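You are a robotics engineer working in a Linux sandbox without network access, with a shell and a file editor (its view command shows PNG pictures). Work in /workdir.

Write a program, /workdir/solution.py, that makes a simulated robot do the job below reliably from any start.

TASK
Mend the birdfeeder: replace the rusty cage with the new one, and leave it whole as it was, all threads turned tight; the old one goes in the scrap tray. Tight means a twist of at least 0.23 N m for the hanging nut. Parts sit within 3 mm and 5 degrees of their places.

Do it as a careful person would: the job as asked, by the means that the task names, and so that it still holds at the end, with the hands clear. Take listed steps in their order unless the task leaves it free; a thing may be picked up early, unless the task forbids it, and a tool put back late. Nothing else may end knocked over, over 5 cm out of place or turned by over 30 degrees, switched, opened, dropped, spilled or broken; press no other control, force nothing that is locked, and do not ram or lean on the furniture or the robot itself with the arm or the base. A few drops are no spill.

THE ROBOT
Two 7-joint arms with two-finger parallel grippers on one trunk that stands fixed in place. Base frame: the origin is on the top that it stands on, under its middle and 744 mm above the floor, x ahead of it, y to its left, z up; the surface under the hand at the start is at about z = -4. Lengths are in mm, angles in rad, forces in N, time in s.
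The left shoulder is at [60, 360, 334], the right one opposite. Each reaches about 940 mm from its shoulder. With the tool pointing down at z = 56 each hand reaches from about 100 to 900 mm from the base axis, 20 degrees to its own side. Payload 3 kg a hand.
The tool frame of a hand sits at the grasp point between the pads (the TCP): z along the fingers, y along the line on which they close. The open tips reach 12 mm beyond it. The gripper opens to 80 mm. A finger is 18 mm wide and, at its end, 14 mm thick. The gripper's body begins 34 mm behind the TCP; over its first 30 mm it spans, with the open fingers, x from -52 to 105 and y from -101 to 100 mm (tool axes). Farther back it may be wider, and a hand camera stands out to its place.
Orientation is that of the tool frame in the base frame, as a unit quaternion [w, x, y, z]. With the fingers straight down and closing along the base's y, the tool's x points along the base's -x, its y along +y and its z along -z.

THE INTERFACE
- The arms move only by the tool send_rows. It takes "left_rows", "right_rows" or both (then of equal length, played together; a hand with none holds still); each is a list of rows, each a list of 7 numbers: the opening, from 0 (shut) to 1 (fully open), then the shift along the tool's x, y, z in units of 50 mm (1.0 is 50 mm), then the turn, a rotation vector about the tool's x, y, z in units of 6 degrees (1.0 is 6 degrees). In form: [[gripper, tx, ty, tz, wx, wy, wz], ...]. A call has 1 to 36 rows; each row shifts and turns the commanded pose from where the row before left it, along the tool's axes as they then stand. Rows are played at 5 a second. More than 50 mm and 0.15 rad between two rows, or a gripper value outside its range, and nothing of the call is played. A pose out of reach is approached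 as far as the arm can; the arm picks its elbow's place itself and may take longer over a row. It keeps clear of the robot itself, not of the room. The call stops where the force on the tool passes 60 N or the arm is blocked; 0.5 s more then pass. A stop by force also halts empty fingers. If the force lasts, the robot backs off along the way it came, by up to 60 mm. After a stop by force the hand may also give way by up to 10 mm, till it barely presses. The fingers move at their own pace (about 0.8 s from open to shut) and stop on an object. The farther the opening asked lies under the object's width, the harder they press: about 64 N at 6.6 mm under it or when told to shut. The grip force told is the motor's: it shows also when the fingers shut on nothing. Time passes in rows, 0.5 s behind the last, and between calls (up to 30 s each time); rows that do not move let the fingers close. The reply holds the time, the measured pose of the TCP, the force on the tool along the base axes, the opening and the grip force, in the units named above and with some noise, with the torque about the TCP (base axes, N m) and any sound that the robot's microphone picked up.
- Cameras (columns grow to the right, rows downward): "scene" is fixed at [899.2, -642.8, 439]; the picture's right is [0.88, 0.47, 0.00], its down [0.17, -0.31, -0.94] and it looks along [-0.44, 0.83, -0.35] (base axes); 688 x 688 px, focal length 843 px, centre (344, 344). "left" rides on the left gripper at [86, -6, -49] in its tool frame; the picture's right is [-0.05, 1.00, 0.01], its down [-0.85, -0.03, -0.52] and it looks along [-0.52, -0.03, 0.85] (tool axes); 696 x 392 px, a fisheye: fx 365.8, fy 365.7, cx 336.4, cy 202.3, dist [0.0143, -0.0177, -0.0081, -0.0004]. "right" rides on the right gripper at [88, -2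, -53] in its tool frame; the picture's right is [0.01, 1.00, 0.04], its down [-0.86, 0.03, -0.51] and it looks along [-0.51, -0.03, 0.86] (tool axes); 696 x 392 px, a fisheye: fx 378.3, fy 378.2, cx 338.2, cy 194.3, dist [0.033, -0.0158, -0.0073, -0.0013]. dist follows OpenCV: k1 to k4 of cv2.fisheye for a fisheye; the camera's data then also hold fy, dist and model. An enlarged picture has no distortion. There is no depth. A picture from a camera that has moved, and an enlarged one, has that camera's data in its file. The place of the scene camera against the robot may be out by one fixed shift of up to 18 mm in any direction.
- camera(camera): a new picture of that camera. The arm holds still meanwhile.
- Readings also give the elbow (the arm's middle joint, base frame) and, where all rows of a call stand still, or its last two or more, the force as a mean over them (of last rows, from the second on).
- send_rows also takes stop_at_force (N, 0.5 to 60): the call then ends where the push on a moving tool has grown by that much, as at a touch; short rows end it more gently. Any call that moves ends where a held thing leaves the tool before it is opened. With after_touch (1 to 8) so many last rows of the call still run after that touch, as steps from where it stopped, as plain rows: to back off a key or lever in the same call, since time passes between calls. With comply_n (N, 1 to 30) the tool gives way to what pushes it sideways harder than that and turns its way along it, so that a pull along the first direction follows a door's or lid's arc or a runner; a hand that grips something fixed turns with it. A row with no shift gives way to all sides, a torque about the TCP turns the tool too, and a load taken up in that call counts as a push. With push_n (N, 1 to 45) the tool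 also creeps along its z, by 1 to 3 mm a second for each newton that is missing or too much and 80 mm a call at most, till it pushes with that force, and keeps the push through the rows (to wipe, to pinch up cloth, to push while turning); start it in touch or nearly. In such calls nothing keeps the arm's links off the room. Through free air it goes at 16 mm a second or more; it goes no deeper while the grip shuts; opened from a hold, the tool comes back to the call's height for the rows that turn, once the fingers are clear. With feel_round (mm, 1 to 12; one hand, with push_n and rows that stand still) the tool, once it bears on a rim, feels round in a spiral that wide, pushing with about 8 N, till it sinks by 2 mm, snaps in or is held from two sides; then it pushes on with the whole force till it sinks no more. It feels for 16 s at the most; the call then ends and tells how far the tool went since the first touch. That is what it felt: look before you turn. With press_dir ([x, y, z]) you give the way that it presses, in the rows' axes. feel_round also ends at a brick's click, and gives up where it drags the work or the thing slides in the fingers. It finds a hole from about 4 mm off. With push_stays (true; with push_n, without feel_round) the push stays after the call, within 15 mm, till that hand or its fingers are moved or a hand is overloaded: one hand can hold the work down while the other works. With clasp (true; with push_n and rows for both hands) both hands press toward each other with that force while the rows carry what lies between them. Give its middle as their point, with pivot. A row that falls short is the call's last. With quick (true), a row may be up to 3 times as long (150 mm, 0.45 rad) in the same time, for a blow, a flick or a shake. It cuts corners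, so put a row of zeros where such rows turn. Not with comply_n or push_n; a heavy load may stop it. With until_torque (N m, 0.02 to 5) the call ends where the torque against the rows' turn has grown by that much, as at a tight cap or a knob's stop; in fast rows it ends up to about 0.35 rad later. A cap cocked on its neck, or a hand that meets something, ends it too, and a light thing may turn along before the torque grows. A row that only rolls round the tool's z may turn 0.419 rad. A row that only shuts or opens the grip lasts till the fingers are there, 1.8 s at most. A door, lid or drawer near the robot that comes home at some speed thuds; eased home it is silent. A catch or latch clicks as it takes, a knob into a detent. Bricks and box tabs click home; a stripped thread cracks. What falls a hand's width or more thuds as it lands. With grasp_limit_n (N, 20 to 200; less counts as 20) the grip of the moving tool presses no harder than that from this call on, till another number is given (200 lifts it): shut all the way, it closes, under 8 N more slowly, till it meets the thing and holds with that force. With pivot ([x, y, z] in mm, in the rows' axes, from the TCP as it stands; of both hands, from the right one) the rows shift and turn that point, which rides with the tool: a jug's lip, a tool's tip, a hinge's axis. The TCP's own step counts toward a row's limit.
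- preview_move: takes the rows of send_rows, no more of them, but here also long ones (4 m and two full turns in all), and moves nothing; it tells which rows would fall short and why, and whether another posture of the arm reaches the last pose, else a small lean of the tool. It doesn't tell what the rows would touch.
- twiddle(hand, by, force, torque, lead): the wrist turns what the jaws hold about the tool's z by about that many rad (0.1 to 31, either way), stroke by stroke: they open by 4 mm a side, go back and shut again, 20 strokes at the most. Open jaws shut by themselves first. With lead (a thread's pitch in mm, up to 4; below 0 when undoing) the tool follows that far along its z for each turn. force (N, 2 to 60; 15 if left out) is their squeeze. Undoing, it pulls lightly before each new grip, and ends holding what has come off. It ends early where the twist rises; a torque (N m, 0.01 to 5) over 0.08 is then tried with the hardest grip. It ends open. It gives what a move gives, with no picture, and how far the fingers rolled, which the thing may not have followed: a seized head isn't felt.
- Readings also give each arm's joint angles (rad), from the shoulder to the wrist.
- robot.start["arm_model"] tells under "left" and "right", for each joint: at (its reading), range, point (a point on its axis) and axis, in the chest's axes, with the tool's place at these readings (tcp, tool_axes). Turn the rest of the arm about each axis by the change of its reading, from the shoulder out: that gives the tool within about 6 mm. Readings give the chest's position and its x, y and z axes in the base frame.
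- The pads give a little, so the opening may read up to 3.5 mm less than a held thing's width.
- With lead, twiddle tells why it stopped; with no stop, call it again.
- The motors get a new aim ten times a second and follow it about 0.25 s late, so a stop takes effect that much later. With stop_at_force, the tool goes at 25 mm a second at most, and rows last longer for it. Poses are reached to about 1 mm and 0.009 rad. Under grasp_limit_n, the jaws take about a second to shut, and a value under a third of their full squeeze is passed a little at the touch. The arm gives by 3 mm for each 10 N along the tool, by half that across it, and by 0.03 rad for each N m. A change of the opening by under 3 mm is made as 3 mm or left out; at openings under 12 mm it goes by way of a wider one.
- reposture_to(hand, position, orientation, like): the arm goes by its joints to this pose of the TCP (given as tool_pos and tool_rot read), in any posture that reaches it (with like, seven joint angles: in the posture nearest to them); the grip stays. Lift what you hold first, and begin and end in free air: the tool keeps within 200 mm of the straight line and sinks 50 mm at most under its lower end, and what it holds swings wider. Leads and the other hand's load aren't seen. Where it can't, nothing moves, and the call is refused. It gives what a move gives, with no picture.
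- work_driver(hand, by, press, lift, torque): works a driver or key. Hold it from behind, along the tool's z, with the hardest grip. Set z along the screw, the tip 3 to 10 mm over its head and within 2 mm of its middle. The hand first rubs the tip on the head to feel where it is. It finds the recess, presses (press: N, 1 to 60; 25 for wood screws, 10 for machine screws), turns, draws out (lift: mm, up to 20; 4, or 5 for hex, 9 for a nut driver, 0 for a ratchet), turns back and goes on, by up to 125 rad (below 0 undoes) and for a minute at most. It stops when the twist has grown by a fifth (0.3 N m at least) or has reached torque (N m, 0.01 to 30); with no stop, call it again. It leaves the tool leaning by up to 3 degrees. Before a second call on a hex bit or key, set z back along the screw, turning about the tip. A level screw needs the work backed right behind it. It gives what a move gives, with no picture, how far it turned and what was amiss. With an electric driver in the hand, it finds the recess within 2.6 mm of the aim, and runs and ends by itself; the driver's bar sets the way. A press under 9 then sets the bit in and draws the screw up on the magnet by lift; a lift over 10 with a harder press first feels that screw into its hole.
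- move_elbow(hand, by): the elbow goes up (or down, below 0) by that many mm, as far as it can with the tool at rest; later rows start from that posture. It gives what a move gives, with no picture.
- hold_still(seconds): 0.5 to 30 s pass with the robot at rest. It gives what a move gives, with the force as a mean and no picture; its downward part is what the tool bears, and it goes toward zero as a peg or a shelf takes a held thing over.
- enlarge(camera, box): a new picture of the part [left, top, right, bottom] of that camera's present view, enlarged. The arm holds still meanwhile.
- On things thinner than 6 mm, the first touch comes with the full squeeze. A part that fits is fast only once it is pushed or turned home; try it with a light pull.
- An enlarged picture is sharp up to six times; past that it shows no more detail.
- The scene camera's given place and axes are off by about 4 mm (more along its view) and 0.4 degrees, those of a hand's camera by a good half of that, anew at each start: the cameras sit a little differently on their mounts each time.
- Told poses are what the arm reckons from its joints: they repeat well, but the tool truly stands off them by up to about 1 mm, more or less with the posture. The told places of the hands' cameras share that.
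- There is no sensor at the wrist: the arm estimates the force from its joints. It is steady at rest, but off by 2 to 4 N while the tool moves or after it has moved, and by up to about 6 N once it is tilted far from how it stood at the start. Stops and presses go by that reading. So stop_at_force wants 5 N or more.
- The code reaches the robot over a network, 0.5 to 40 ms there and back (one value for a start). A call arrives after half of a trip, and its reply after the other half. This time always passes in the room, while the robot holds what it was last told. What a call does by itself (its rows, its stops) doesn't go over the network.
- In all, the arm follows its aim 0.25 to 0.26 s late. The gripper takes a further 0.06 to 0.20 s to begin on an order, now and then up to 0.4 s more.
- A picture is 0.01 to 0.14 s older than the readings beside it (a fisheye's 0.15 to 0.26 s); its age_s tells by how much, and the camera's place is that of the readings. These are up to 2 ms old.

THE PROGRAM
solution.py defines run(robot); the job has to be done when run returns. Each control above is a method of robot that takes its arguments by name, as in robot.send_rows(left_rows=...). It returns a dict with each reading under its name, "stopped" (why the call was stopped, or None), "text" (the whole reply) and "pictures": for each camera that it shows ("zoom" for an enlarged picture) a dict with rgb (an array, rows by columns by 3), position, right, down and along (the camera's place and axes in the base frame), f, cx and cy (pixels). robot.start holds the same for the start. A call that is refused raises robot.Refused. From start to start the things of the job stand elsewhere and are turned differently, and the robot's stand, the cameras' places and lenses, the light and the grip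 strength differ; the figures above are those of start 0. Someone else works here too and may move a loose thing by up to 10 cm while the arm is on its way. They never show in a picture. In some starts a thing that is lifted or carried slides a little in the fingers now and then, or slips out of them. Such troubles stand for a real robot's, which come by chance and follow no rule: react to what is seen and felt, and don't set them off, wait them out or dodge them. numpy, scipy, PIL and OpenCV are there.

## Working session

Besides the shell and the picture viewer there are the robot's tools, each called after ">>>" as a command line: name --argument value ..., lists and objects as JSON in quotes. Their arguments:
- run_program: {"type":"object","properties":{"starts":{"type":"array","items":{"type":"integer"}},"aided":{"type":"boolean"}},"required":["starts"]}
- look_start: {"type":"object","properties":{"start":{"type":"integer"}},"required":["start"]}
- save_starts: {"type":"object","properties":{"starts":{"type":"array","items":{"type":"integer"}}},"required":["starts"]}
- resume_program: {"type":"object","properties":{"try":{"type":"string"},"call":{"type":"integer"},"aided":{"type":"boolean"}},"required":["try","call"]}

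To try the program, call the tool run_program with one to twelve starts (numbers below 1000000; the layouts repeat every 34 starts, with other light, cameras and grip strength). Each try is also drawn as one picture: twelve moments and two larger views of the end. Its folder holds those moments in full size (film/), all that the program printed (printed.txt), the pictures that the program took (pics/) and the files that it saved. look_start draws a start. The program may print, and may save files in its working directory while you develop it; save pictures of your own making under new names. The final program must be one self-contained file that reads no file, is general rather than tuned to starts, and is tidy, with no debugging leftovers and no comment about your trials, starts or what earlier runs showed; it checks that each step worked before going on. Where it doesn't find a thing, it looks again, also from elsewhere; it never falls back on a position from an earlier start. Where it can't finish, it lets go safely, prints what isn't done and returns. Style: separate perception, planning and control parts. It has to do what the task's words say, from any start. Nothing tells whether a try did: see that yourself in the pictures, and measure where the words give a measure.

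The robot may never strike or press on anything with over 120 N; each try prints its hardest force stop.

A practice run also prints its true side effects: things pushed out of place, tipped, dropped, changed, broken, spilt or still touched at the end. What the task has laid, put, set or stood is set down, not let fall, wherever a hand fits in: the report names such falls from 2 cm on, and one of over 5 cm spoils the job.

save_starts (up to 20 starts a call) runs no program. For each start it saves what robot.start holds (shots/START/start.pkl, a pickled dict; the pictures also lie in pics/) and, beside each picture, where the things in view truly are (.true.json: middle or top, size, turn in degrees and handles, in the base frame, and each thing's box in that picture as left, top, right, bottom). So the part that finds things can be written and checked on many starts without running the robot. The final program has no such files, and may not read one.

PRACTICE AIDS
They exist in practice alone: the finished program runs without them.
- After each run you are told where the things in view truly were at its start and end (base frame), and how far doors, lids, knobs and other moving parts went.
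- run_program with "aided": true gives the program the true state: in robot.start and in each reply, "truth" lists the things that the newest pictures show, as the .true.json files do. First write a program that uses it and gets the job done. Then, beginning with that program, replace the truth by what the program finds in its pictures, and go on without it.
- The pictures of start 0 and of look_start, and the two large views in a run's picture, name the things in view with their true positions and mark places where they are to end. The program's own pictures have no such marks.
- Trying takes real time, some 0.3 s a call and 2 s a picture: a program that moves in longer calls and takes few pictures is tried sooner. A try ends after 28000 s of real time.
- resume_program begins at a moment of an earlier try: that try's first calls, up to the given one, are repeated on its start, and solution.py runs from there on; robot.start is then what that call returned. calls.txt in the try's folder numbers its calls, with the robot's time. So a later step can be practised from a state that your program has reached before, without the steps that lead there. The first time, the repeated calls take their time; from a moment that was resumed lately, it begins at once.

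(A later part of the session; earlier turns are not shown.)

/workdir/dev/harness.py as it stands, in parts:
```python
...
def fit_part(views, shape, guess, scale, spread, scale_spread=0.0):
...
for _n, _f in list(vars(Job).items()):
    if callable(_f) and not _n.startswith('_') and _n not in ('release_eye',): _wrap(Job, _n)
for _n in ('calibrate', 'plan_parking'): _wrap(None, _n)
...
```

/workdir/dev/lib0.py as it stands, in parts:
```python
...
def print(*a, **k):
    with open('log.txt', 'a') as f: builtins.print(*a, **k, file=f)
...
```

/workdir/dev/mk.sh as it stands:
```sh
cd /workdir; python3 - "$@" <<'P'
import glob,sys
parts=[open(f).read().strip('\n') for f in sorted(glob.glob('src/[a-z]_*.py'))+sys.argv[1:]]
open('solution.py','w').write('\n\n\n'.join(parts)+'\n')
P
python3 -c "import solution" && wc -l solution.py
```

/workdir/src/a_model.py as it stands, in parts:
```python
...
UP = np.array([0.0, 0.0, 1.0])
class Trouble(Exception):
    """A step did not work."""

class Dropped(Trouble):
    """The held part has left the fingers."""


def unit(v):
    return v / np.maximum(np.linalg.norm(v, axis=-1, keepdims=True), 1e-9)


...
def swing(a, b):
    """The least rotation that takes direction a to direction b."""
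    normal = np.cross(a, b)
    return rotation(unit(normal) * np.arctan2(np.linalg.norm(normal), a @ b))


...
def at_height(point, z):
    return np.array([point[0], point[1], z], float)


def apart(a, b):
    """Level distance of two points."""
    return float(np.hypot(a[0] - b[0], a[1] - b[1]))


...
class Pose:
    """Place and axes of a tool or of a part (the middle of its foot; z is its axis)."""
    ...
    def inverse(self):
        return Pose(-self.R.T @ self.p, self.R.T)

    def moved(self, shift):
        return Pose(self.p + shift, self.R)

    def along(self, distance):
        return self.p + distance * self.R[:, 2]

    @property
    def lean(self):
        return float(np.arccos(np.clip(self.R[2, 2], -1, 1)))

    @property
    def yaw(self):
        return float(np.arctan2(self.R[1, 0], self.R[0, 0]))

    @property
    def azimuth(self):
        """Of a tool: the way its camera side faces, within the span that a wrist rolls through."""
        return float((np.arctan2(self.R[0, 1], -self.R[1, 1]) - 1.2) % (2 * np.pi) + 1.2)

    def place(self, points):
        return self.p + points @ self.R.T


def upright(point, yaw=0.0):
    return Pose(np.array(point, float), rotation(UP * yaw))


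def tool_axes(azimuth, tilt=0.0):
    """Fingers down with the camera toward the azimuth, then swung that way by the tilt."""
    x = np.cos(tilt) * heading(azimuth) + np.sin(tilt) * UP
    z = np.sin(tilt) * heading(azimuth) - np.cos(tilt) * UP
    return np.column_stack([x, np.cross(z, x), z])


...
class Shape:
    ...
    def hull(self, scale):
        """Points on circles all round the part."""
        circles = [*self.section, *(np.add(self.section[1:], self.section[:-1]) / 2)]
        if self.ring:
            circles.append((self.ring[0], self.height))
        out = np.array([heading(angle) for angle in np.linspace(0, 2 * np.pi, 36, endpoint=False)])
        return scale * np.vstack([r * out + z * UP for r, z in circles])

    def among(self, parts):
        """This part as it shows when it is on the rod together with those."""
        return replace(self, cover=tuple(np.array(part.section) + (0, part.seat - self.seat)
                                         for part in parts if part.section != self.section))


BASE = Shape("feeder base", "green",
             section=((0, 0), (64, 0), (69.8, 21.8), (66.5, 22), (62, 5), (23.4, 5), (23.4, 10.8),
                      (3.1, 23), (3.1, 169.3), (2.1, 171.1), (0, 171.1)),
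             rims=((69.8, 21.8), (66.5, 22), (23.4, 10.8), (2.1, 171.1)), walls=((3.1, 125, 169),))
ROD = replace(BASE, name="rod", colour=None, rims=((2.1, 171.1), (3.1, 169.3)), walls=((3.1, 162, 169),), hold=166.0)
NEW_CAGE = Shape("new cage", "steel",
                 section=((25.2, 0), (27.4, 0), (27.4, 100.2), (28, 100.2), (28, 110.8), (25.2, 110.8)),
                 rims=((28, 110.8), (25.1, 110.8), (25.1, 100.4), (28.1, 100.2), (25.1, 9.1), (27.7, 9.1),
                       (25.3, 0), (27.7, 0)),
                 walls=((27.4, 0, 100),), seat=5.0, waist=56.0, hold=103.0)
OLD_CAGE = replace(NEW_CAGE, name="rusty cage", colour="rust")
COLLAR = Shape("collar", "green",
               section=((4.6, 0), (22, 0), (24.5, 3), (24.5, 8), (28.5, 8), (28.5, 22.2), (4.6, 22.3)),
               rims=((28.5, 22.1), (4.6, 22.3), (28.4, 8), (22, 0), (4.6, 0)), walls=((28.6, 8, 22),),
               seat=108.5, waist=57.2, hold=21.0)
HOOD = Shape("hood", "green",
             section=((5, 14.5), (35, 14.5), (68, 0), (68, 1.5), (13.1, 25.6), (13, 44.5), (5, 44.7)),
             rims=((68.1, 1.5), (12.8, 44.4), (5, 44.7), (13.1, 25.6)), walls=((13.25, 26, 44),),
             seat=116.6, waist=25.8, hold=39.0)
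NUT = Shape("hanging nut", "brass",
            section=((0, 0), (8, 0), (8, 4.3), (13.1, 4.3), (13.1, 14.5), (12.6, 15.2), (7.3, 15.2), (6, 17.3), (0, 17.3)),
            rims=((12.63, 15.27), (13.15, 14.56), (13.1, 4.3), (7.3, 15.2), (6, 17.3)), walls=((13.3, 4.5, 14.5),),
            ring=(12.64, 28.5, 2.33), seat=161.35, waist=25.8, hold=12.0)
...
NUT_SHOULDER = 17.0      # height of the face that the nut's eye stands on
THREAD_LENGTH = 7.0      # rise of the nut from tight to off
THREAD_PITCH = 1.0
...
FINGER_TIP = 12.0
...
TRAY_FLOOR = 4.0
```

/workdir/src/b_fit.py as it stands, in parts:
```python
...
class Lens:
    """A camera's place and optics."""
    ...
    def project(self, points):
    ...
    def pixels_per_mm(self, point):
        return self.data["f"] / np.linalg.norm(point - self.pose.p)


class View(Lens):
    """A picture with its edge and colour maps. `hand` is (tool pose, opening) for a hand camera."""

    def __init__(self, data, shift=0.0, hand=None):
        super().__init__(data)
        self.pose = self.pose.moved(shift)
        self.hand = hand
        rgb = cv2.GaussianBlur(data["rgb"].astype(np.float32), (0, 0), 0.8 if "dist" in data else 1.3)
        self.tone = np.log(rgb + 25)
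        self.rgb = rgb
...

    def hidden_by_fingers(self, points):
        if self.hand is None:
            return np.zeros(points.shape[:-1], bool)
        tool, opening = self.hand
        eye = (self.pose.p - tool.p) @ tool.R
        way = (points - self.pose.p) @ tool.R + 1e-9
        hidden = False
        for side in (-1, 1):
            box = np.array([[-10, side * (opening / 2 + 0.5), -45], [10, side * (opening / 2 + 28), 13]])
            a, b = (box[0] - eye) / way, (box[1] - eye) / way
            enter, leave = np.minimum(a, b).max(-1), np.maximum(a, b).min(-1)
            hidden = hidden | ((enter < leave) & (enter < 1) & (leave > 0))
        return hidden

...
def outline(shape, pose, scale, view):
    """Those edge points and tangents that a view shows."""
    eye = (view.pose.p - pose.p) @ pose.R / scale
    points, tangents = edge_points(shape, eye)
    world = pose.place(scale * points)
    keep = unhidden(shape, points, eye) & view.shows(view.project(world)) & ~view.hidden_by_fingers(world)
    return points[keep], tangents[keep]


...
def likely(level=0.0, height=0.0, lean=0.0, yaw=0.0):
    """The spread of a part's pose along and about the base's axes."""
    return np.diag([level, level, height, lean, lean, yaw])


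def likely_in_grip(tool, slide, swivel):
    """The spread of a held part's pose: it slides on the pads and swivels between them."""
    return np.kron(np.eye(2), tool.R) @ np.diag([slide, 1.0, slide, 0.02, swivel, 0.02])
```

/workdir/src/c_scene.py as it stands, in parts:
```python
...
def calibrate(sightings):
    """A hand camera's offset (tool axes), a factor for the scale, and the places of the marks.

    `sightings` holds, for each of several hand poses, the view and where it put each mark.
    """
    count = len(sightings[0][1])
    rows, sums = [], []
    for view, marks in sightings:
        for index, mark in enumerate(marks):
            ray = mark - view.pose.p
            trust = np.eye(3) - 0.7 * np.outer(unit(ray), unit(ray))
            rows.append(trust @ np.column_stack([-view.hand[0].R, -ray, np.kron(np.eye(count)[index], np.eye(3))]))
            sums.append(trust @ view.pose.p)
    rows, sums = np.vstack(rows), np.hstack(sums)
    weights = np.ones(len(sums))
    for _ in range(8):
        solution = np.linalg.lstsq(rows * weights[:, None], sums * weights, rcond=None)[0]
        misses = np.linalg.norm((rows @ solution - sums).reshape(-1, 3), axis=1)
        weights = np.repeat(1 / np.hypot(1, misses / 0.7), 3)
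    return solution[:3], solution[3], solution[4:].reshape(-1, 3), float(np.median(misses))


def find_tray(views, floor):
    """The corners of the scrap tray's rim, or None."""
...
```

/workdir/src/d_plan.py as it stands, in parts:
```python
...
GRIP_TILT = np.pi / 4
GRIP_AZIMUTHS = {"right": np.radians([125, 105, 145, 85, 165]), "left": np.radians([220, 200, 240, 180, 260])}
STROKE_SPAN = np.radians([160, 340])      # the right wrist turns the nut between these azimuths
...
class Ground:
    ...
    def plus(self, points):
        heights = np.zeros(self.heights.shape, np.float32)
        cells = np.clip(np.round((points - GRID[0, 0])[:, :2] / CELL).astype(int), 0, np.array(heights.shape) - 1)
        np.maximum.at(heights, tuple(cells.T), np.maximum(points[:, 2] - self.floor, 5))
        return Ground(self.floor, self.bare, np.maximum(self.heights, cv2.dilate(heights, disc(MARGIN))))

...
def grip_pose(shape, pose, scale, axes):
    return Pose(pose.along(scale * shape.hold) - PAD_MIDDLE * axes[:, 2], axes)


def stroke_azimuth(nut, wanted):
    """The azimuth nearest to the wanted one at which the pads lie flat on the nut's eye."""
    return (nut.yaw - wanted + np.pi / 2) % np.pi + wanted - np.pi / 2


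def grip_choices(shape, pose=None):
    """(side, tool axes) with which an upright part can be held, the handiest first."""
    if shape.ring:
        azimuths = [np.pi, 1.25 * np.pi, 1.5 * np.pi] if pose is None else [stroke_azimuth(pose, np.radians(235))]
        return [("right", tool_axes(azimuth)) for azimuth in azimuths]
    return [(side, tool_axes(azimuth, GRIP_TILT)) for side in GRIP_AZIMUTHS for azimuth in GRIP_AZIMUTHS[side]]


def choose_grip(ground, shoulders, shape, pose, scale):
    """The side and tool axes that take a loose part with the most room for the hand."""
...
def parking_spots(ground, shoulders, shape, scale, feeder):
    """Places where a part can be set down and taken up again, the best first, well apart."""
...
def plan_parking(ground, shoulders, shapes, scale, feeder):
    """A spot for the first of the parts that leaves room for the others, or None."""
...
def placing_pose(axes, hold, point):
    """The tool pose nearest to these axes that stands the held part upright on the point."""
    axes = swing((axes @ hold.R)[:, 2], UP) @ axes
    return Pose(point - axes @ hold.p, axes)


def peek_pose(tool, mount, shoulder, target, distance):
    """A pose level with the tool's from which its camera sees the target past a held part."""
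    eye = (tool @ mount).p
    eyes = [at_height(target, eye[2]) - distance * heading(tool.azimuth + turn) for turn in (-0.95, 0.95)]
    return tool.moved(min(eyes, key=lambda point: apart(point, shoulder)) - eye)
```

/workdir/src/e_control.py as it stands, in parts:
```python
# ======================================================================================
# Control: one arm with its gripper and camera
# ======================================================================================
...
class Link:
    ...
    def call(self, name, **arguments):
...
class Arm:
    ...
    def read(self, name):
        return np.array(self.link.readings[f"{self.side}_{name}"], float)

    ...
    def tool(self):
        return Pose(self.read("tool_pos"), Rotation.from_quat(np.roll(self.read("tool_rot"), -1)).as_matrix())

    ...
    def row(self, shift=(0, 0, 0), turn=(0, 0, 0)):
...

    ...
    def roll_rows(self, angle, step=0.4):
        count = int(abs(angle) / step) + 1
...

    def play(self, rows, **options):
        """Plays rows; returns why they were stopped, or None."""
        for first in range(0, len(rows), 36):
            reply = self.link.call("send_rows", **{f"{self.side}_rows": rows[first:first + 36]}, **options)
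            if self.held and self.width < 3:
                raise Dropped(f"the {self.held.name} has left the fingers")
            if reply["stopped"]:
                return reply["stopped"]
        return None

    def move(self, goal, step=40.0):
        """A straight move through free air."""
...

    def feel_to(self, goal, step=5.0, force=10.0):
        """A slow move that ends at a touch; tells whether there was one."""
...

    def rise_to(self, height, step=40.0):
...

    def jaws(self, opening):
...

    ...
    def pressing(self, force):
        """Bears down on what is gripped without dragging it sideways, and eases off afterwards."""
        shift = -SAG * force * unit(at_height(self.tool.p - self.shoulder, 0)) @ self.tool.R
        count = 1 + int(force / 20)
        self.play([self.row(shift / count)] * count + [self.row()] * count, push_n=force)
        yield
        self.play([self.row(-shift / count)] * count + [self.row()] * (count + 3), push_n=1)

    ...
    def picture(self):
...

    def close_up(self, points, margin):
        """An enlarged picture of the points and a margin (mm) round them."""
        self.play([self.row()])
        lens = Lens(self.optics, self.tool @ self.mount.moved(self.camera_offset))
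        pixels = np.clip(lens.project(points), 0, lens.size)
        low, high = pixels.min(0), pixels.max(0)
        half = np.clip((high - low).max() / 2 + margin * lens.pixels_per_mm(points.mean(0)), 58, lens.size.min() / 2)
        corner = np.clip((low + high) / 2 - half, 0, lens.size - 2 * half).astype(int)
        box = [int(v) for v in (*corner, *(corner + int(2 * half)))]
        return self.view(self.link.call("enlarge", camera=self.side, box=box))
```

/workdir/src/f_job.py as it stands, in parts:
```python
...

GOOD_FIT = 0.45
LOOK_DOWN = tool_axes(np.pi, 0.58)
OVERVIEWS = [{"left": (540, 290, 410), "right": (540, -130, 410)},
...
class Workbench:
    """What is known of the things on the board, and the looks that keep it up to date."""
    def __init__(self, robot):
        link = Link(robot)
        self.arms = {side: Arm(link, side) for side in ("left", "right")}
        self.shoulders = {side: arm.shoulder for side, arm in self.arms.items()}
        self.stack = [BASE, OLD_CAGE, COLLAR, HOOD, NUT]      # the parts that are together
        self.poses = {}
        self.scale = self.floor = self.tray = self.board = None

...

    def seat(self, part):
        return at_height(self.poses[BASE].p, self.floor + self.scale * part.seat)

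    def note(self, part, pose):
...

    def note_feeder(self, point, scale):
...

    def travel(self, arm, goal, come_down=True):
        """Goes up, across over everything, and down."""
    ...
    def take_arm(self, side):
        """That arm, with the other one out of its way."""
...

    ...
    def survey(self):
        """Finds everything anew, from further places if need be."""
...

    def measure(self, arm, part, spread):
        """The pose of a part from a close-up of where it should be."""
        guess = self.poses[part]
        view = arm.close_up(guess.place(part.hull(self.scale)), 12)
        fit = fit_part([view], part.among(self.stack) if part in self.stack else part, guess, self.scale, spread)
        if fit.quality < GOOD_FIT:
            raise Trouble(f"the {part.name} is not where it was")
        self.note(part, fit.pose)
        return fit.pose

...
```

```bash
cd /workdir && python3 - <<'P'
import re
def sub(f,a,b):
    s=open(f).read(); assert s.count(a)==1,(f,a,s.count(a)); open(f,'w').write(s.replace(a,b))
f='src/b_fit.py'
sub(f,'''        return self.data["f"] / np.linalg.norm(point - self.pose.p)
''','''        return self.data["f"] / np.linalg.norm(point - self.pose.p)

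    def box_round(self, points, margin):
        """The square of the picture to enlarge for these points and a margin (mm) round them."""
        pixels, middle = np.clip(self.project(points), 0, self.size), points.mean(0)
        low, high = pixels.min(0), pixels.max(0)
        half = (high - low).max() / 2 + margin * self.pixels_per_mm(middle)
        half = np.clip(half / (unit(middle - self.pose.p) @ self.pose.R[:, 2]) ** 2, 58, self.size.min() / 2)
        corner = np.clip((low + high) / 2 - half, 0, self.size - 2 * half).astype(int)
        return [int(v) for v in (*corner, *(corner + int(2 * half)))]
''')
sub(f,'`hand` is (tool pose, opening) for a hand camera.','`hand` is (tool pose, opening) of a hand in it.')
sub(f,'def hidden_by_fingers','def hidden_by_hand')
sub(f,'view.hidden_by_fingers','view.hidden_by_hand')
sub(f,'''        hidden = False
        for side in (-1, 1):
            box = np.array([[-10, side * (opening / 2 + 0.5), -45], [10, side * (opening / 2 + 28), 13]])
''','''        finger = np.array([[-10, opening / 2 + 0.5, -45], [10, opening / 2 + 22, 13]])
        hidden = False
        for box in (finger, finger * [1, -1, 1], np.array([[-28, -102, -110], [28, 102, -36]])):
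''')
f='src/c_scene.py'
sub(f,'''    `sightings` holds, for each of several hand poses, the view and where it put each mark.
    """
    count = len(sightings[0][1])
    rows, sums = [], []
    for view, marks in sightings:
        for index, mark in enumerate(marks):
''','''    `sightings` holds, for each mark, views from several hand poses and where they put it.
    """
    count = len(sightings)
    rows, sums = [], []
    for index, seen in enumerate(sightings):
        for view, mark in seen:
''')
f='src/e_control.py'
sub(f,'''unit(at_height(self.tool.p - self.shoulder, 0)) @ self.tool.R
''','''unit(at_height(self.tool.p - self.shoulder, 0))
''')
sub(f,'self.row(shift / count)','self.row(shift @ self.tool.R / count)')
sub(f,'self.row(-shift / count)','self.row(-shift @ self.tool.R / count)')
s=open(f).read(); a=s.index('        pixels = np.clip(lens.project(points)')
s=s[:a]+'''        return self.view(self.link.call("enlarge", camera=self.side, box=lens.box_round(points, margin)))


class SceneCamera:
    """The fixed camera. Its place is known only roughly, so it is aligned on a part before use."""

    def __init__(self, link):
        self.link, self.optics, self.offset = link, link.robot.start["pictures"]["scene"], np.zeros(3)

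    def close_up(self, points, margin, arm):
        box = Lens(self.optics).box_round(points - self.offset, margin)
        reply = self.link.call("enlarge", camera="scene", box=box)
        return View(reply["pictures"]["zoom"], self.offset, (arm.tool, arm.width))
'''
s=s.replace('# Control: one arm with its gripper and camera','# Control: arms, grippers and cameras')
open(f,'w').write(s)
f='src/d_plan.py'
s=open(f).read()
s+='''

def threading_azimuth(eye, target):
    """An azimuth that leaves the wrist half a turn and lets that eye see in between the fingers."""
    azimuths = np.radians(np.arange(300, 415, 5))
    across = np.abs(np.sin(azimuths - np.arctan2(*(eye - target)[1::-1])))
    return azimuths[np.argmin(np.abs(across - 0.5) + 0.1 * np.abs(azimuths - STROKE_SPAN[1]))]
'''
open(f,'w').write(s)
P
grep -n "zoom\|'left'\|\"left\"" runs/012_start1/calls.txt | head -3; grep -n "take\b\|pick\|choose" dev/t5.py | head
```

```text
10:    W=Workbench(types.SimpleNamespace(start=pickle.load(open(f'shots/{k}/start.pkl','rb'))))
13:    side,ax=choose_grip(W.ground(NEW_CAGE),W.shoulders,NEW_CAGE,W.poses[NEW_CAGE],W.scale); print('  cage',side,round(np.degrees(Pose(b,ax).azimuth)),end=' ')
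```

```bash
cd /workdir && python3 - <<'P'
def sub(f,a,b):
    s=open(f).read(); assert s.count(a)==1,(f,a,s.count(a)); open(f,'w').write(s.replace(a,b))
f='src/e_control.py'
sub(f,'''        self.play([self.row(shift @ self.tool.R / count)] * count + [self.row()] * count, push_n=force)
        yield
        self.play([self.row(-shift @ self.tool.R / count)] * count + [self.row()] * (count + 3), push_n=1)
''','''        try:
            self.play([self.row(shift @ self.tool.R / count)] * count + [self.row()] * count, push_n=force)
            yield
        finally:
            self.play([self.row(-shift @ self.tool.R / count)] * count + [self.row()] * (count + 3), push_n=1)
''')
f='src/f_job.py'
sub(f,'''        self.shoulders = {side''','''        self.scene, self.calibrated = SceneCamera(link), False
        self.shoulders = {side''')
sub(f,'''GOOD_FIT = 0.45
''','''AS_FOUND = (BASE, OLD_CAGE, COLLAR, HOOD, NUT)
MENDED = (BASE, NEW_CAGE, COLLAR, HOOD, NUT)
GOOD_FIT = 0.45
MOST_TROUBLES = 6
''')
sub(f,'self.stack = [BASE, OLD_CAGE, COLLAR, HOOD, NUT]  ','self.stack = list(AS_FOUND)  ')
s=open(f).read(); a=s.index('    def measure(self, arm, part, spread):')
s=s[:a]+'''    def in_tray(self, part):
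        middle = self.poses[part].along(self.scale * part.height / 2)
        return cv2.pointPolygonTest(np.float32(self.tray[:, :2]), tuple(middle[:2]), True) > 15

    def look_at(self, arm, part, spread):
        """The pose of a part from a close-up of where it should be."""
        guess = self.poses[part]
        view = arm.close_up(guess.place(part.hull(self.scale)), 12)
        fit = fit_part([view], part.among(self.stack) if part in self.stack else part, guess, self.scale, spread)
        if fit.quality < GOOD_FIT:
            raise Trouble(f"the {part.name} is not where it should be")
        return fit.pose

    def measure(self, arm, part, spread):
        """Looks at a part and notes its place."""
        pose = self.look_at(arm, part, spread)
        self.note(part, Pose(pose.p, swing(pose.R[:, 2], self.poses[part].R[:, 2]) @ pose.R))
        return pose

    def sight(self, arm, part, axes):
        """Goes over a part with open fingers and measures its pose."""
        top = self.poses[part].along(self.scale * part.height)
        self.travel(arm, Pose(top + UP * (25 + 40 * np.hypot(*axes[:2, 2])), axes))
        return self.measure(arm, part, likely(5, 3, yaw=0.8 if part.ring else 0))

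    def side_view(self, arm, points):
        """The scene camera's close-up of points just over the hood, or None if it can't see the hood."""
        hood = self.poses[HOOD]
        view = self.scene.close_up(hood.place(HOOD.hull(self.scale)), 40, arm)
        sideways = np.vstack([12 * view.pose.R[:, :2], np.zeros((3, 2))])
        fit = fit_part([view], HOOD.among(self.stack), hood, self.scale, sideways)
        if fit.quality < GOOD_FIT:
            return None
        self.scene.offset = self.scene.offset + hood.p - fit.pose.p
        return self.scene.close_up(points, 10, arm)

    def calibrate_cameras(self):
        """Measures the parts' size and how the cameras sit, by looking at the feeder from all sides."""
        arm = self.take_arm("right")
        azimuth = GRIP_AZIMUTHS["right"][0]
        top = self.sight(arm, NUT, tool_axes(azimuth, GRIP_TILT)).along(self.scale * NUT.height)
        brim = replace(HOOD, rims=HOOD.rims[:1], walls=()).among(self.stack)
        looks = [(azimuth, GRIP_TILT, -70), (azimuth, GRIP_TILT, 70)]
        looks += [(angle, 0, 0) for angle in np.linspace(*STROKE_SPAN, 3)]
        sightings = {HOOD: [], NUT: []}
        for angle, tilt, aside in looks:
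            axes = tool_axes(angle, tilt)
            self.travel(arm, Pose(top + 30 * UP + aside * axes[:, 1], axes))
            for part, shape in ((HOOD, brim), (NUT, NUT)):
                view = arm.close_up(self.poses[part].place(part.hull(self.scale)), 14)
                fit = fit_part([view], shape, self.poses[part], self.scale, likely(6, 4, yaw=0.1))
                if fit.quality > GOOD_FIT:
                    sightings[part].append((view, fit.pose.p))
        if min(map(len, sightings.values())) < 4:
            raise Trouble("the feeder is not where it was")
        offset, factor, (hood, nut), miss = calibrate(sightings.values())
        if miss > 1.0:
            raise Trouble("the views of the feeder do not agree")
        arm.camera_offset = arm.camera_offset + offset
        nut = Pose(nut, self.poses[NUT].R)
        self.note_feeder(hood - factor * self.scale * HOOD.seat * UP, factor * self.scale)
        self.poses[NUT] = nut
        arm = self.take_arm("left")
        axes = tool_axes(GRIP_AZIMUTHS["left"][0], GRIP_TILT)
        self.travel(arm, Pose(top + 40 * UP, axes))
        fit = fit_part([arm.close_up(self.poses[HOOD].place(HOOD.hull(self.scale)), 10)],
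                       brim, self.poses[HOOD], self.scale, likely(4, 4))
        if fit.quality < GOOD_FIT or np.linalg.norm(fit.pose.p - hood) > 12:
            raise Trouble("the feeder is not where it was")
        arm.camera_offset = arm.camera_offset + (hood - fit.pose.p) @ axes
        self.calibrated = True


class Job:
    def __init__(self, robot):
        self.bench = Workbench(robot)
        self.nut_free = self.nut_tight = False

    # Carrying parts

    def pick(self, part, side, axes):
        """Takes a part and lifts it clear; returns the arm."""
        bench, scale = self.bench, self.bench.scale
        arm = bench.take_arm(side)
        arm.jaws(min(1.0, (scale * part.waist + 28) / 80))
        pose = bench.sight(arm, part, axes)
        if part.ring:
            axes = tool_axes(stroke_azimuth(pose, arm.tool.azimuth))
        grip = grip_pose(part, pose, scale, axes)
        arm.move(Pose(at_height(grip.p, arm.tool.p[2]), axes))
        if arm.feel_to(grip):
            raise Trouble(f"the hand met something on its way to the {part.name}")
        if apart(bench.look_at(arm, part, likely(2, 0.2, yaw=0.05)).p, pose.p) > 3:
            raise Trouble(f"the {part.name} has been moved")
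        arm.jaws(0.0)
        if abs(arm.width - scale * part.waist + 1) > 4:
            raise Trouble(f"the fingers did not close on the {part.name}")
        arm.held, arm.hold = part, arm.tool.inverse() @ bench.poses.pop(part)
        if part in bench.stack:
            bench.stack.remove(part)
        arm.rise_to(grip.p[2] + 12, 2.5)
        if part is NUT and OLD_CAGE in bench.stack and apart(pose.p, bench.poses[BASE].p) < 10:
            if bench.look_at(arm, HOOD, likely(2, 8, 0.02)).p[2] > bench.seat(HOOD)[2] + 3:
                arm.feel_to(grip, 1.5)
                arm.jaws(0.7)
                bench.stack.append(NUT)
                bench.poses[NUT], self.nut_free = pose, False
                raise Trouble("the hanging nut is still on its thread")
        self.lift_clear(arm)
        return arm

    def lift_clear(self, arm):
        """Lifts the held part off the rod, if it is on it."""
        foot, tip = (arm.tool @ arm.hold).p, self.bench.rod_tip
        if apart(foot, tip) < 20:
            arm.rise_to(arm.tool.p[2] + tip[2] + 15 - foot[2], 12)

    def check_hold(self, arm, from_side):
        """Measures how the part sits in the fingers; tells whether it could."""
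        part, scale, guess = arm.held, self.bench.scale, arm.tool @ arm.hold
        points = guess.place(part.hull(scale))
        views = [arm.close_up(points, 10), self.bench.side_view(arm, points) if from_side else None]
        still, slid = (fit_part([view for view in views if view], part, guess, scale,
                                likely_in_grip(arm.tool, slide, swivel)) for slide, swivel in ((1.5, 0.04), (6, 0.15)))
        fit = slid if slid.quality > still.quality + 0.03 else still
        if fit.quality > GOOD_FIT:
            arm.hold = arm.tool.inverse() @ fit.pose
        return fit.quality > GOOD_FIT

    def lower(self, arm, axes, point, entry):
        """Lowers the held part from the entry height till it bears; returns how far above the point."""
        onto_rod = apart(point, self.bench.rod_tip) < 10
        self.bench.travel(arm, placing_pose(axes, arm.hold, at_height(point, entry + 15)))
        if not self.check_hold(arm, onto_rod and arm.held is NUT) and onto_rod:
            raise Trouble(f"the {arm.held.name} does not show well in the fingers")
        goal = placing_pose(arm.tool.R, arm.hold, point)
        arm.move(goal.moved(UP * (entry - point[2] + 10)), 10)
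        if not arm.feel_to(goal.moved(UP * (entry - point[2] - 6)), 1.5, 6) and entry > point[2] + 20:
            arm.feel_to(goal.moved(12 * UP), 4, 8)
        for _ in range(2):
            if arm.tool.p[2] > goal.p[2] + 0.7:
                arm.feel_to(goal.moved(-6 * UP), 1.0, 6)
        return arm.tool.p[2] - goal.p[2]

    def let_go(self, arm):
        """Opens the fingers, rises and returns the pose that the part has settled in."""
        part = arm.held
        self.bench.poses[part] = upright((arm.tool @ arm.hold).p, (arm.tool @ arm.hold).yaw)
        arm.jaws(min(1.0, (arm.width + 24) / 80))
        arm.rise_to(arm.tool.p[2] + 55, 15)
        return self.bench.measure(arm, part, likely(2, 2, 0.03, 0.1))

    def set_down(self, arm, axes, point):
        if self.lower(arm, axes, point, point[2]) > 6:
            raise Trouble(f"the {arm.held.name} met something above its place")
        self.let_go(arm)

    def free_hands(self):
        """After a step has gone wrong: stands what is still held on the board, and opens the fingers."""
        bench = self.bench
        for arm in bench.arms.values():
            if arm.held:
                self.lift_clear(arm)
                spots = parking_spots(bench.ground(), bench.shoulders, arm.held, bench.scale, bench.poses[BASE].p)
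                spot = next((spot for spot in spots if spot.side == arm.side), None)
                if spot is None:
                    raise Trouble(f"there is no room for the {arm.held.name}")
                self.set_down(arm, spot.axes, spot.point)
            elif arm.opening == 0:
                arm.jaws(1.0)

    # The steps

    def park(self):
        """Takes the top part off the feeder and stands it on the board."""
        bench, part = self.bench, self.bench.stack[-1]
        ground = bench.ground().plus(bench.tray_middle + OLD_CAGE.hull(bench.scale))
        spot = plan_parking(ground, bench.shoulders, bench.stack[:1:-1], bench.scale, bench.poses[BASE].p)
        if spot is None:
            raise Trouble(f"there is no room for the {part.name}")
        axes = next(axes for side, axes in grip_choices(part, bench.poses[part]) if side == spot.side)
        self.set_down(self.pick(part, spot.side, axes), spot.axes, spot.point)

    def pick_loose(self, part):
        bench = self.bench
        return self.pick(part, *choose_grip(bench.ground(part), bench.shoulders, part, bench.poses[part], bench.scale))

    def scrap(self):
        """Stands the rusty cage in the middle of the scrap tray."""
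        bench = self.bench
        arm = self.pick(OLD_CAGE, *grip_choices(OLD_CAGE)[0]) if OLD_CAGE in bench.stack else self.pick_loose(OLD_CAGE)
        axes = tool_axes(GRIP_AZIMUTHS[arm.side][0], GRIP_TILT)
        above = placing_pose(axes, arm.hold, bench.rod_tip + 15 * UP)
        bench.travel(arm, peek_pose(above, arm.mount, arm.shoulder, bench.tray_middle, 170), come_down=False)
        tray = find_tray([arm.picture()], bench.floor)
        if tray is None:
            raise Trouble("the scrap tray is not where it was")
        bench.tray = tray
        self.set_down(arm, axes, bench.tray_middle)

    def find_rod(self, arm):
        """Measures where the rod stands, looking past the held part."""
        bench = self.bench
        if arm.held is NUT:
            axes = tool_axes(threading_azimuth(np.array(bench.scene.optics["position"]), bench.rod_tip))
            bench.travel(arm, placing_pose(axes, arm.hold, bench.rod_tip + 25 * UP))
            bench.measure(arm, HOOD, likely(5, 2))
            view = arm.close_up(bench.rod_tip[None], 15)
            fit = fit_part([view], ROD.among(bench.stack), bench.poses[BASE], bench.scale, likely(1.5))
            if fit.quality < 0.3:
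                raise Trouble("the rod's tip does not show")
            bench.poses[BASE] = fit.pose
        else:
            above = placing_pose(tool_axes(GRIP_AZIMUTHS[arm.side][0], GRIP_TILT), arm.hold, bench.rod_tip + 20 * UP)
            bench.travel(arm, peek_pose(above, arm.mount, arm.shoulder, bench.rod_tip, 125), come_down=False)
            bench.measure(arm, BASE, likely(5))

    def fit_on(self):
        """Puts the next part on the rod; the nut is started on its thread."""
        bench = self.bench
        part = MENDED[len(bench.stack)]
        arm = self.pick_loose(part)
        self.find_rod(arm)
        seat = bench.seat(part) + (THREAD_LENGTH * UP if part is NUT else 0)
        if self.lower(arm, arm.tool.R, seat, bench.rod_tip[2] - bench.scale * part.section[0][1]) > 2:
            raise Trouble(f"the {part.name} does not go down to its seat")
        if part is NUT:
            with arm.pressing(8):
                arm.play(arm.roll_rows(np.pi, 0.3), push_n=8)
        pose = self.let_go(arm)
        if abs(pose.p[2] - seat[2]) > 3 or pose.lean > 0.09:
            raise Trouble(f"the {part.name} does not sit right")
        bench.stack.append(part)

    def grip_eye(self, azimuth):
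        """Grips the nut's eye with the wrist near that azimuth; returns the nut's height over its seat."""
        bench = self.bench
        arm = bench.take_arm("right")
        arm.jaws(0.55)
        expected = stroke_azimuth(bench.poses[NUT], azimuth)
        if apart(arm.tool.p, bench.poses[NUT].p) < 10:
            arm.rise_to(bench.poses[NUT].p[2] + bench.scale * NUT.height + 25, 20)
            arm.play(arm.roll_rows(arm.tool.azimuth - expected))
        nut = bench.sight(arm, NUT, tool_axes(expected))
        grip = Pose(nut.along(bench.scale * NUT_SHOULDER + FINGER_TIP + 1), tool_axes(stroke_azimuth(nut, azimuth)))
        if arm.feel_to(grip) and arm.tool.p[2] > grip.p[2] + 3:
            raise Trouble("the hand met something on its way to the nut's eye")
        arm.jaws(0.0)
        if not 2 < arm.width < 9:
            raise Trouble("the fingers did not close on the nut's eye")
        return nut.p[2] - bench.seat(NUT)[2]

    def release_eye(self, arm):
        arm.jaws(0.55)
        self.bench.poses[NUT] = upright(self.bench.poses[NUT].p, arm.tool.azimuth)

    def undo_nut(self):
        """Half a turn at a time, till the nut rises no more. Bearing down keeps the feeder from turning."""
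        arm, gaps = self.bench.arms["right"], []
        while len(gaps) < 4 or gaps[-1] < THREAD_LENGTH - 2 or gaps[-1] - gaps[-4] > 0.7 * THREAD_PITCH:
            if len(gaps) > 26:
                raise Trouble("the hanging nut does not come up its thread")
            gaps.append(self.grip_eye(STROKE_SPAN[0] + 0.9))
            force = 45 if gaps[-1] < 1.2 else 10
            with arm.pressing(force):
                arm.play(arm.roll_rows(arm.tool.azimuth - STROKE_SPAN[1], 0.2 if force > 10 else 0.4), push_n=force)
            self.release_eye(arm)
        self.nut_free = True

    def tighten_nut(self):
        """Half a turn at a time; near the seat in small steps, till the wrist feels that it is tight."""
        arm, torques = self.bench.arms["right"], []
        for _ in range(26):
            gap = self.grip_eye(STROKE_SPAN[1] - 0.9)
            if gap > 1.7:
                with arm.pressing(10):
                    arm.play(arm.roll_rows(arm.tool.azimuth - STROKE_SPAN[0]), push_n=10)
            else:
                with arm.pressing(45):
                    while arm.tool.azimuth > STROKE_SPAN[0] and not is_tight(torques):
                        arm.play(arm.roll_rows(0.12), push_n=45)
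                        torques.append(arm.read("wrist_torque")[2])
            self.release_eye(arm)
            if is_tight(torques):
                self.nut_tight = True
                arm.rise_to(arm.tool.p[2] + 45, 10)
                return
        raise Trouble("the hanging nut does not get tight")

    def steps_left(self):
        """What is still to be done, in its order: each step in words and as a method."""
        bench, steps = self.bench, []
        if OLD_CAGE in bench.stack:
            if NUT in bench.stack and not self.nut_free:
                steps.append(("undo the hanging nut", self.undo_nut))
            steps += [(f"take the {part.name} off", self.park) for part in bench.stack[:1:-1]]
        if OLD_CAGE not in bench.poses or not bench.calibrated or not bench.in_tray(OLD_CAGE):
            steps.append(("put the rusty cage in the scrap tray", self.scrap))
        fitted = 1 if OLD_CAGE in bench.stack else len(bench.stack)
        steps += [(f"put the {part.name} on", self.fit_on) for part in MENDED[fitted:]]
        if not self.nut_tight:
            steps.append(("tighten the hanging nut", self.tighten_nut))
        return steps

    def work(self):
        """Looks, does the next step, and so on till none is left."""
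        self.free_hands()
        self.bench.survey()
        while self.steps_left():
            step = self.steps_left()[0][1] if self.bench.calibrated else self.bench.calibrate_cameras
            step()
            self.bench.survey()


def is_tight(torques):
    """Whether the wrist's noisy readings show a twist well over what the nut needs."""
    return len(torques) >= 2 and min(torques[-2:]) > 0.5 or len(torques) >= 10 and np.mean(torques[-10:]) > 0.38


def run(robot):
    job = Job(robot)
    for _ in range(MOST_TROUBLES):
        try:
            job.work()
            print("The feeder is mended.")
            return
        except Trouble as trouble:
            print(f"Trouble: {trouble}.")
    print("Not done:", "; ".join(words for words, _ in job.steps_left()) or "the last look over the work")
'''
open(f,'w').write(s)
sub(f,'''    def seat(self, part):''','''    @property
    def rod_tip(self):
        return at_height(self.poses[BASE].p, self.floor + self.scale * BASE.height)

    @property
    def tray_middle(self):
        return at_height(self.tray.mean(0), self.floor + TRAY_FLOOR)

    def seat(self, part):''')
f='src/e_control.py'
sub(f,'''                raise Dropped(f"the {self.held.name} has left the fingers")''','''                part, self.held = self.held, None
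                raise Trouble(f"the {part.name} has left the fingers")''')
sub('src/a_model.py','''class Dropped(Trouble):
    """The held part has left the fingers."""


''','')
sub('dev/harness.py',"('release_eye',)","('release_eye', 'steps_left', 'lift_clear', 'free_hands', 'pick_loose')")
P
sh dev/mk.sh dev/harness.py
```

```text
1404 solution.py
```

>>> run_program --starts '[0,2,3,4,5,6,8,14]' --aided true

```text
start 0: the program ran to its end; ended at 899 s after 732 calls; force stops 0; side effects: none; picture: runs/013_start0/film.png
truly, at the start (base frame, mm): feeder base middle [483.0, 41.0, 95.0], turned 104.0 degrees; new cage middle [463.0, 349.0, 64.0], turned -165.0 degrees; green hood middle [483.0, 41.0, 153.0], turned 104.0 degrees; hanging nut middle [483.0, 41.0, 201.0], turned -143.0 degrees; rusty cage middle [483.0, 41.0, 69.0], turned 104.0 degrees; feeder scrap top [411.0, -158.0, 8.0], turned -120.0 degrees; bird feeder leaflet middle [294.0, 213.0, 128.0], turned 85.0 degrees; scrap tray middle [411.0, -158.0, 19.0], turned -120.0 degrees; cork project board middle [428.0, 85.0, 0.0], turned 85.0 degrees
truly, at the end (base frame, mm): feeder base middle [499.0, 43.0, 95.0], turned 93.0 degrees; new cage middle [500.0, 44.0, 69.0], turned -137.0 degrees; green hood middle [500.0, 43.0, 152.0], turned 74.0 degrees; hanging nut middle [499.0, 43.0, 200.0], turned 66.0 degrees; rusty cage middle [411.0, -161.0, 68.0], turned 105.0 degrees; feeder scrap top [411.0, -158.0, 8.0], turned -120.0 degrees; bird feeder leaflet middle [294.0, 213.0, 128.0], turned 85.0 degrees; scrap tray middle [411.0, -158.0, 19.0], turned -120.0 degrees
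Trouble: the hood does not go down to its seat.
The feeder is mended.

start 2: the program ran to its end; ended at 2602 s after 1904 calls; force stops 0; side effects: the hand isn't clear of feeder nut; picture: runs/013_start2/film.png
truly, at the start (base frame, mm): feeder base middle [492.0, 91.0, 81.0], turned 81.0 degrees; new cage middle [534.0, 319.0, 53.0], turned 136.0 degrees; green hood middle [492.0, 91.0, 131.0], turned 81.0 degrees; hanging nut middle [492.0, 91.0, 174.0], turned 81.0 degrees; rusty cage middle [492.0, 91.0, 58.0], turned 81.0 degrees; feeder scrap top [327.0, -153.0, 4.0], turned -113.0 degrees; bird feeder leaflet middle [247.0, 248.0, 123.0], turned 75.0 degrees; scrap tray middle [327.0, -153.0, 15.0], turned -113.0 degrees; cork project board middle [363.0, 100.0, -4.0], turned 75.0 degrees
truly, at the end (base frame, mm): feeder base middle [370.0, 135.0, 81.0], turned 147.0 degrees; new cage middle [532.0, 319.0, 53.0], turned 136.0 degrees; green hood middle [371.0, 135.0, 131.0], turned 148.0 degrees; hanging nut middle [370.0, 135.0, 179.0], turned -20.0 degrees; rusty cage middle [370.0, 135.0, 58.0], turned 147.0 degrees; feeder scrap top [326.0, -153.0, 4.0], turned -113.0 degrees; cork project board middle [361.0, 100.0, -4.0], turned 75.0 degrees; bird feeder leaflet middle [245.0, 249.0, 123.0], turned 75.0 degrees; scrap tray middle [326.0, -153.0, 15.0], turned -113.0 degrees
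Trouble: the hanging nut does not come up its thread.
Trouble: the hanging nut does not come up its thread.
Trouble: the hanging nut does not come up its thread.
Trouble: the hanging nut does not come up its thread.
Trouble: the hanging nut does not come up its thread.
Trouble: the hanging nut does not come up its thread.
Not done: undo the hanging nut; take the hanging nut off; take the hood off; take the collar off; put the rusty cage in the scrap tray; put the new cage on; put the collar on; put the hood on; put the hanging nut on; tighten the hanging nut

start 3: the program ran to its end; ended at 1582 s after 1226 calls; force stops 0; side effects: none; picture: runs/013_start3/film.png
truly, at the start (base frame, mm): feeder base middle [532.0, 112.0, 86.0], turned 42.0 degrees; new cage middle [501.0, 266.0, 56.0], turned 165.0 degrees; green hood middle [532.0, 112.0, 141.0], turned 42.0 degrees; hanging nut middle [532.0, 112.0, 189.0], turned -128.0 degrees; rusty cage middle [532.0, 112.0, 61.0], turned 42.0 degrees; feeder scrap top [343.0, -182.0, 3.0], turned 157.0 degrees; bird feeder leaflet middle [323.0, 221.0, 122.0], turned 73.0 degrees
truly, at the end (base frame, mm): feeder base middle [503.0, 136.0, 86.0], turned 49.0 degrees; new cage middle [503.0, 136.0, 61.0], turned -165.0 degrees; green hood middle [503.0, 137.0, 141.0], turned 51.0 degrees; hanging nut middle [503.0, 136.0, 187.0], turned 134.0 degrees; rusty cage middle [341.0, -186.0, 60.0], turned 58.0 degrees; feeder scrap top [343.0, -182.0, 3.0], turned 157.0 degrees; bird feeder leaflet middle [322.0, 221.0, 122.0], turned 74.0 degrees
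Trouble: the hanging nut does not come up its thread.
Trouble: the hanging nut does not come up its thread.
Trouble: the hood has left the fingers.
The feeder is mended.

start 4: the program ran to its end; ended at 938 s after 763 calls; force stops 0; side effects: none; picture: runs/013_start4/film.png
truly, at the start (base frame, mm): feeder base middle [572.0, 47.0, 89.0], turned 62.0 degrees; new cage middle [519.0, 251.0, 59.0], turned 67.0 degrees; green hood middle [572.0, 47.0, 143.0], turned 62.0 degrees; hanging nut middle [572.0, 47.0, 189.0], turned 128.0 degrees; rusty cage middle [572.0, 47.0, 64.0], turned 62.0 degrees; feeder scrap top [417.0, -217.0, 6.0], turned 173.0 degrees; bird feeder leaflet middle [358.0, 175.0, 130.0], turned 76.0 degrees; scrap tray middle [417.0, -217.0, 17.0], turned 173.0 degrees; cork project board middle [469.0, 29.0, -2.0], turned 76.0 degrees
truly, at the end (base frame, mm): feeder base middle [587.0, 54.0, 89.0], turned 48.0 degrees; new cage middle [587.0, 55.0, 64.0], turned 52.0 degrees; green hood middle [587.0, 55.0, 143.0], turned 48.0 degrees; hanging nut middle [587.0, 54.0, 188.0], turned 65.0 degrees; rusty cage middle [417.0, -218.0, 63.0], turned 64.0 degrees; feeder scrap top [417.0, -217.0, 6.0], turned 173.0 degrees; bird feeder leaflet middle [358.0, 176.0, 130.0], turned 76.0 degrees; scrap tray middle [417.0, -217.0, 17.0], turned 173.0 degrees; cork project board middle [469.0, 29.0, -2.0], turned 76.0 degrees
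The feeder is mended.

start 5: the program ran to its end; ended at 825 s after 679 calls; force stops 0; side effects: none; picture: runs/013_start5/film.png
truly, at the start (base frame, mm): feeder base middle [542.0, -40.0, 85.0], turned 104.0 degrees; new cage middle [544.0, 269.0, 57.0], turned -6.0 degrees; green hood middle [542.0, -40.0, 135.0], turned 104.0 degrees; hanging nut middle [542.0, -40.0, 178.0], turned -78.0 degrees; rusty cage middle [542.0, -40.0, 62.0], turned 104.0 degrees; feeder scrap top [488.0, -239.0, 9.0], turned -99.0 degrees; scrap tray middle [488.0, -239.0, 19.0], turned -99.0 degrees; cork project board middle [466.0, 27.0, 0.0], turned 90.0 degrees
truly, at the end (base frame, mm): feeder base middle [547.0, -33.0, 85.0], turned 44.0 degrees; new cage middle [547.0, -33.0, 62.0], turned -35.0 degrees; green hood middle [547.0, -33.0, 135.0], turned 24.0 degrees; hanging nut middle [547.0, -33.0, 177.0], turned 164.0 degrees; rusty cage middle [488.0, -241.0, 61.0], turned 113.0 degrees; feeder scrap top [488.0, -239.0, 9.0], turned -99.0 degrees; scrap tray middle [488.0, -239.0, 19.0], turned -99.0 degrees; bird feeder leaflet middle [322.0, 139.0, 130.0], turned 90.0 degrees; cork project board middle [466.0, 27.0, 0.0], turned 90.0 degrees
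The feeder is mended.

start 6: the program ran to its end; ended at 961 s after 752 calls; force stops 0; side effects: none; picture: runs/013_start6/film.png
truly, at the start (base frame, mm): feeder base middle [560.0, 81.0, 89.0], turned 80.0 degrees; new cage middle [446.0, 273.0, 59.0], turned -143.0 degrees; green hood middle [560.0, 81.0, 143.0], turned 80.0 degrees; hanging nut middle [560.0, 81.0, 188.0], turned -75.0 degrees; rusty cage middle [560.0, 81.0, 64.0], turned 80.0 degrees; feeder scrap top [459.0, -208.0, 7.0], turned -70.0 degrees; scrap tray middle [459.0, -208.0, 17.0], turned -70.0 degrees; cork project board middle [437.0, 27.0, -1.0], turned 93.0 degrees; bird feeder leaflet middle [279.0, 132.0, 133.0], turned 93.0 degrees
truly, at the end (base frame, mm): feeder base middle [579.0, 84.0, 89.0], turned 35.0 degrees; new cage middle [579.0, 84.0, 64.0], turned 158.0 degrees; green hood middle [578.0, 83.0, 143.0], turned 35.0 degrees; hanging nut middle [579.0, 84.0, 188.0], turned -9.0 degrees; rusty cage middle [459.0, -211.0, 63.0], turned 95.0 degrees; feeder scrap top [460.0, -208.0, 7.0], turned -70.0 degrees; scrap tray middle [460.0, -208.0, 17.0], turned -70.0 degrees; bird feeder leaflet middle [279.0, 133.0, 133.0], turned 93.0 degrees
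The feeder is mended.

start 8: the program ran to its end; ended at 915 s after 733 calls; force stops 0; side effects: none; picture: runs/013_start8/film.png
truly, at the start (base frame, mm): feeder base middle [504.0, 52.0, 90.0], turned 71.0 degrees; new cage middle [429.0, 222.0, 59.0], turned 64.0 degrees; green hood middle [504.0, 52.0, 147.0], turned 72.0 degrees; hanging nut middle [504.0, 52.0, 196.0], turned 18.0 degrees; rusty cage middle [504.0, 52.0, 64.0], turned 72.0 degrees; feeder scrap top [426.0, -235.0, 4.0], turned -83.0 degrees; bird feeder leaflet middle [281.0, 170.0, 124.0], turned 86.0 degrees; scrap tray middle [426.0, -235.0, 15.0], turned -83.0 degrees; cork project board middle [421.0, 43.0, -5.0], turned 86.0 degrees
truly, at the end (base frame, mm): feeder base middle [510.0, 56.0, 90.0], turned 67.0 degrees; new cage middle [510.0, 57.0, 64.0], turned 80.0 degrees; green hood middle [509.0, 55.0, 147.0], turned 68.0 degrees; hanging nut middle [510.0, 56.0, 195.0], turned 143.0 degrees; rusty cage middle [425.0, -235.0, 63.0], turned 72.0 degrees; feeder scrap top [426.0, -234.0, 4.0], turned -83.0 degrees; scrap tray middle [426.0, -234.0, 15.0], turned -83.0 degrees; bird feeder leaflet middle [282.0, 170.0, 124.0], turned 86.0 degrees
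The feeder is mended.

start 14: the program ran to its end; ended at 2517 s after 1907 calls; force stops 0; side effects: the hand isn't clear of feeder nut; picture: runs/013_start14/film.png
truly, at the start (base frame, mm): feeder base middle [482.0, 106.0, 80.0], turned 55.0 degrees; new cage middle [514.0, 299.0, 53.0], turned -3.0 degrees; green hood middle [482.0, 106.0, 129.0], turned 55.0 degrees; hanging nut middle [482.0, 106.0, 169.0], turned 55.0 degrees; rusty cage middle [482.0, 106.0, 58.0], turned 55.0 degrees; feeder scrap top [394.0, -162.0, 6.0], turned 169.0 degrees; bird feeder leaflet middle [305.0, 222.0, 131.0], turned 75.0 degrees; scrap tray middle [394.0, -162.0, 17.0], turned 169.0 degrees
truly, at the end (base frame, mm): feeder base middle [431.0, 131.0, 80.0], turned 109.0 degrees; new cage middle [513.0, 300.0, 53.0], turned -3.0 degrees; green hood middle [432.0, 131.0, 129.0], turned 109.0 degrees; hanging nut middle [432.0, 131.0, 174.0], turned -21.0 degrees; rusty cage middle [431.0, 131.0, 58.0], turned 109.0 degrees; feeder scrap top [393.0, -162.0, 6.0], turned 169.0 degrees; bird feeder leaflet middle [299.0, 224.0, 131.0], turned 75.0 degrees; cork project board middle [422.0, 73.0, -2.0], turned 75.0 degrees; scrap tray middle [393.0, -162.0, 17.0], turned 169.0 degrees
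Trouble: the hanging nut does not come up its thread.
Trouble: the hanging nut does not come up its thread.
Trouble: the hanging nut does not come up its thread.
Trouble: the hanging nut does not come up its thread.
Trouble: the hanging nut does not come up its thread.
Trouble: the hanging nut does not come up its thread.
Not done: undo the hanging nut; take the hanging nut off; take the hood off; take the collar off; put the rusty cage in the scrap tray; put the new cage on; put the collar on; put the hood on; put the hanging nut on; tighten the hanging nut
```

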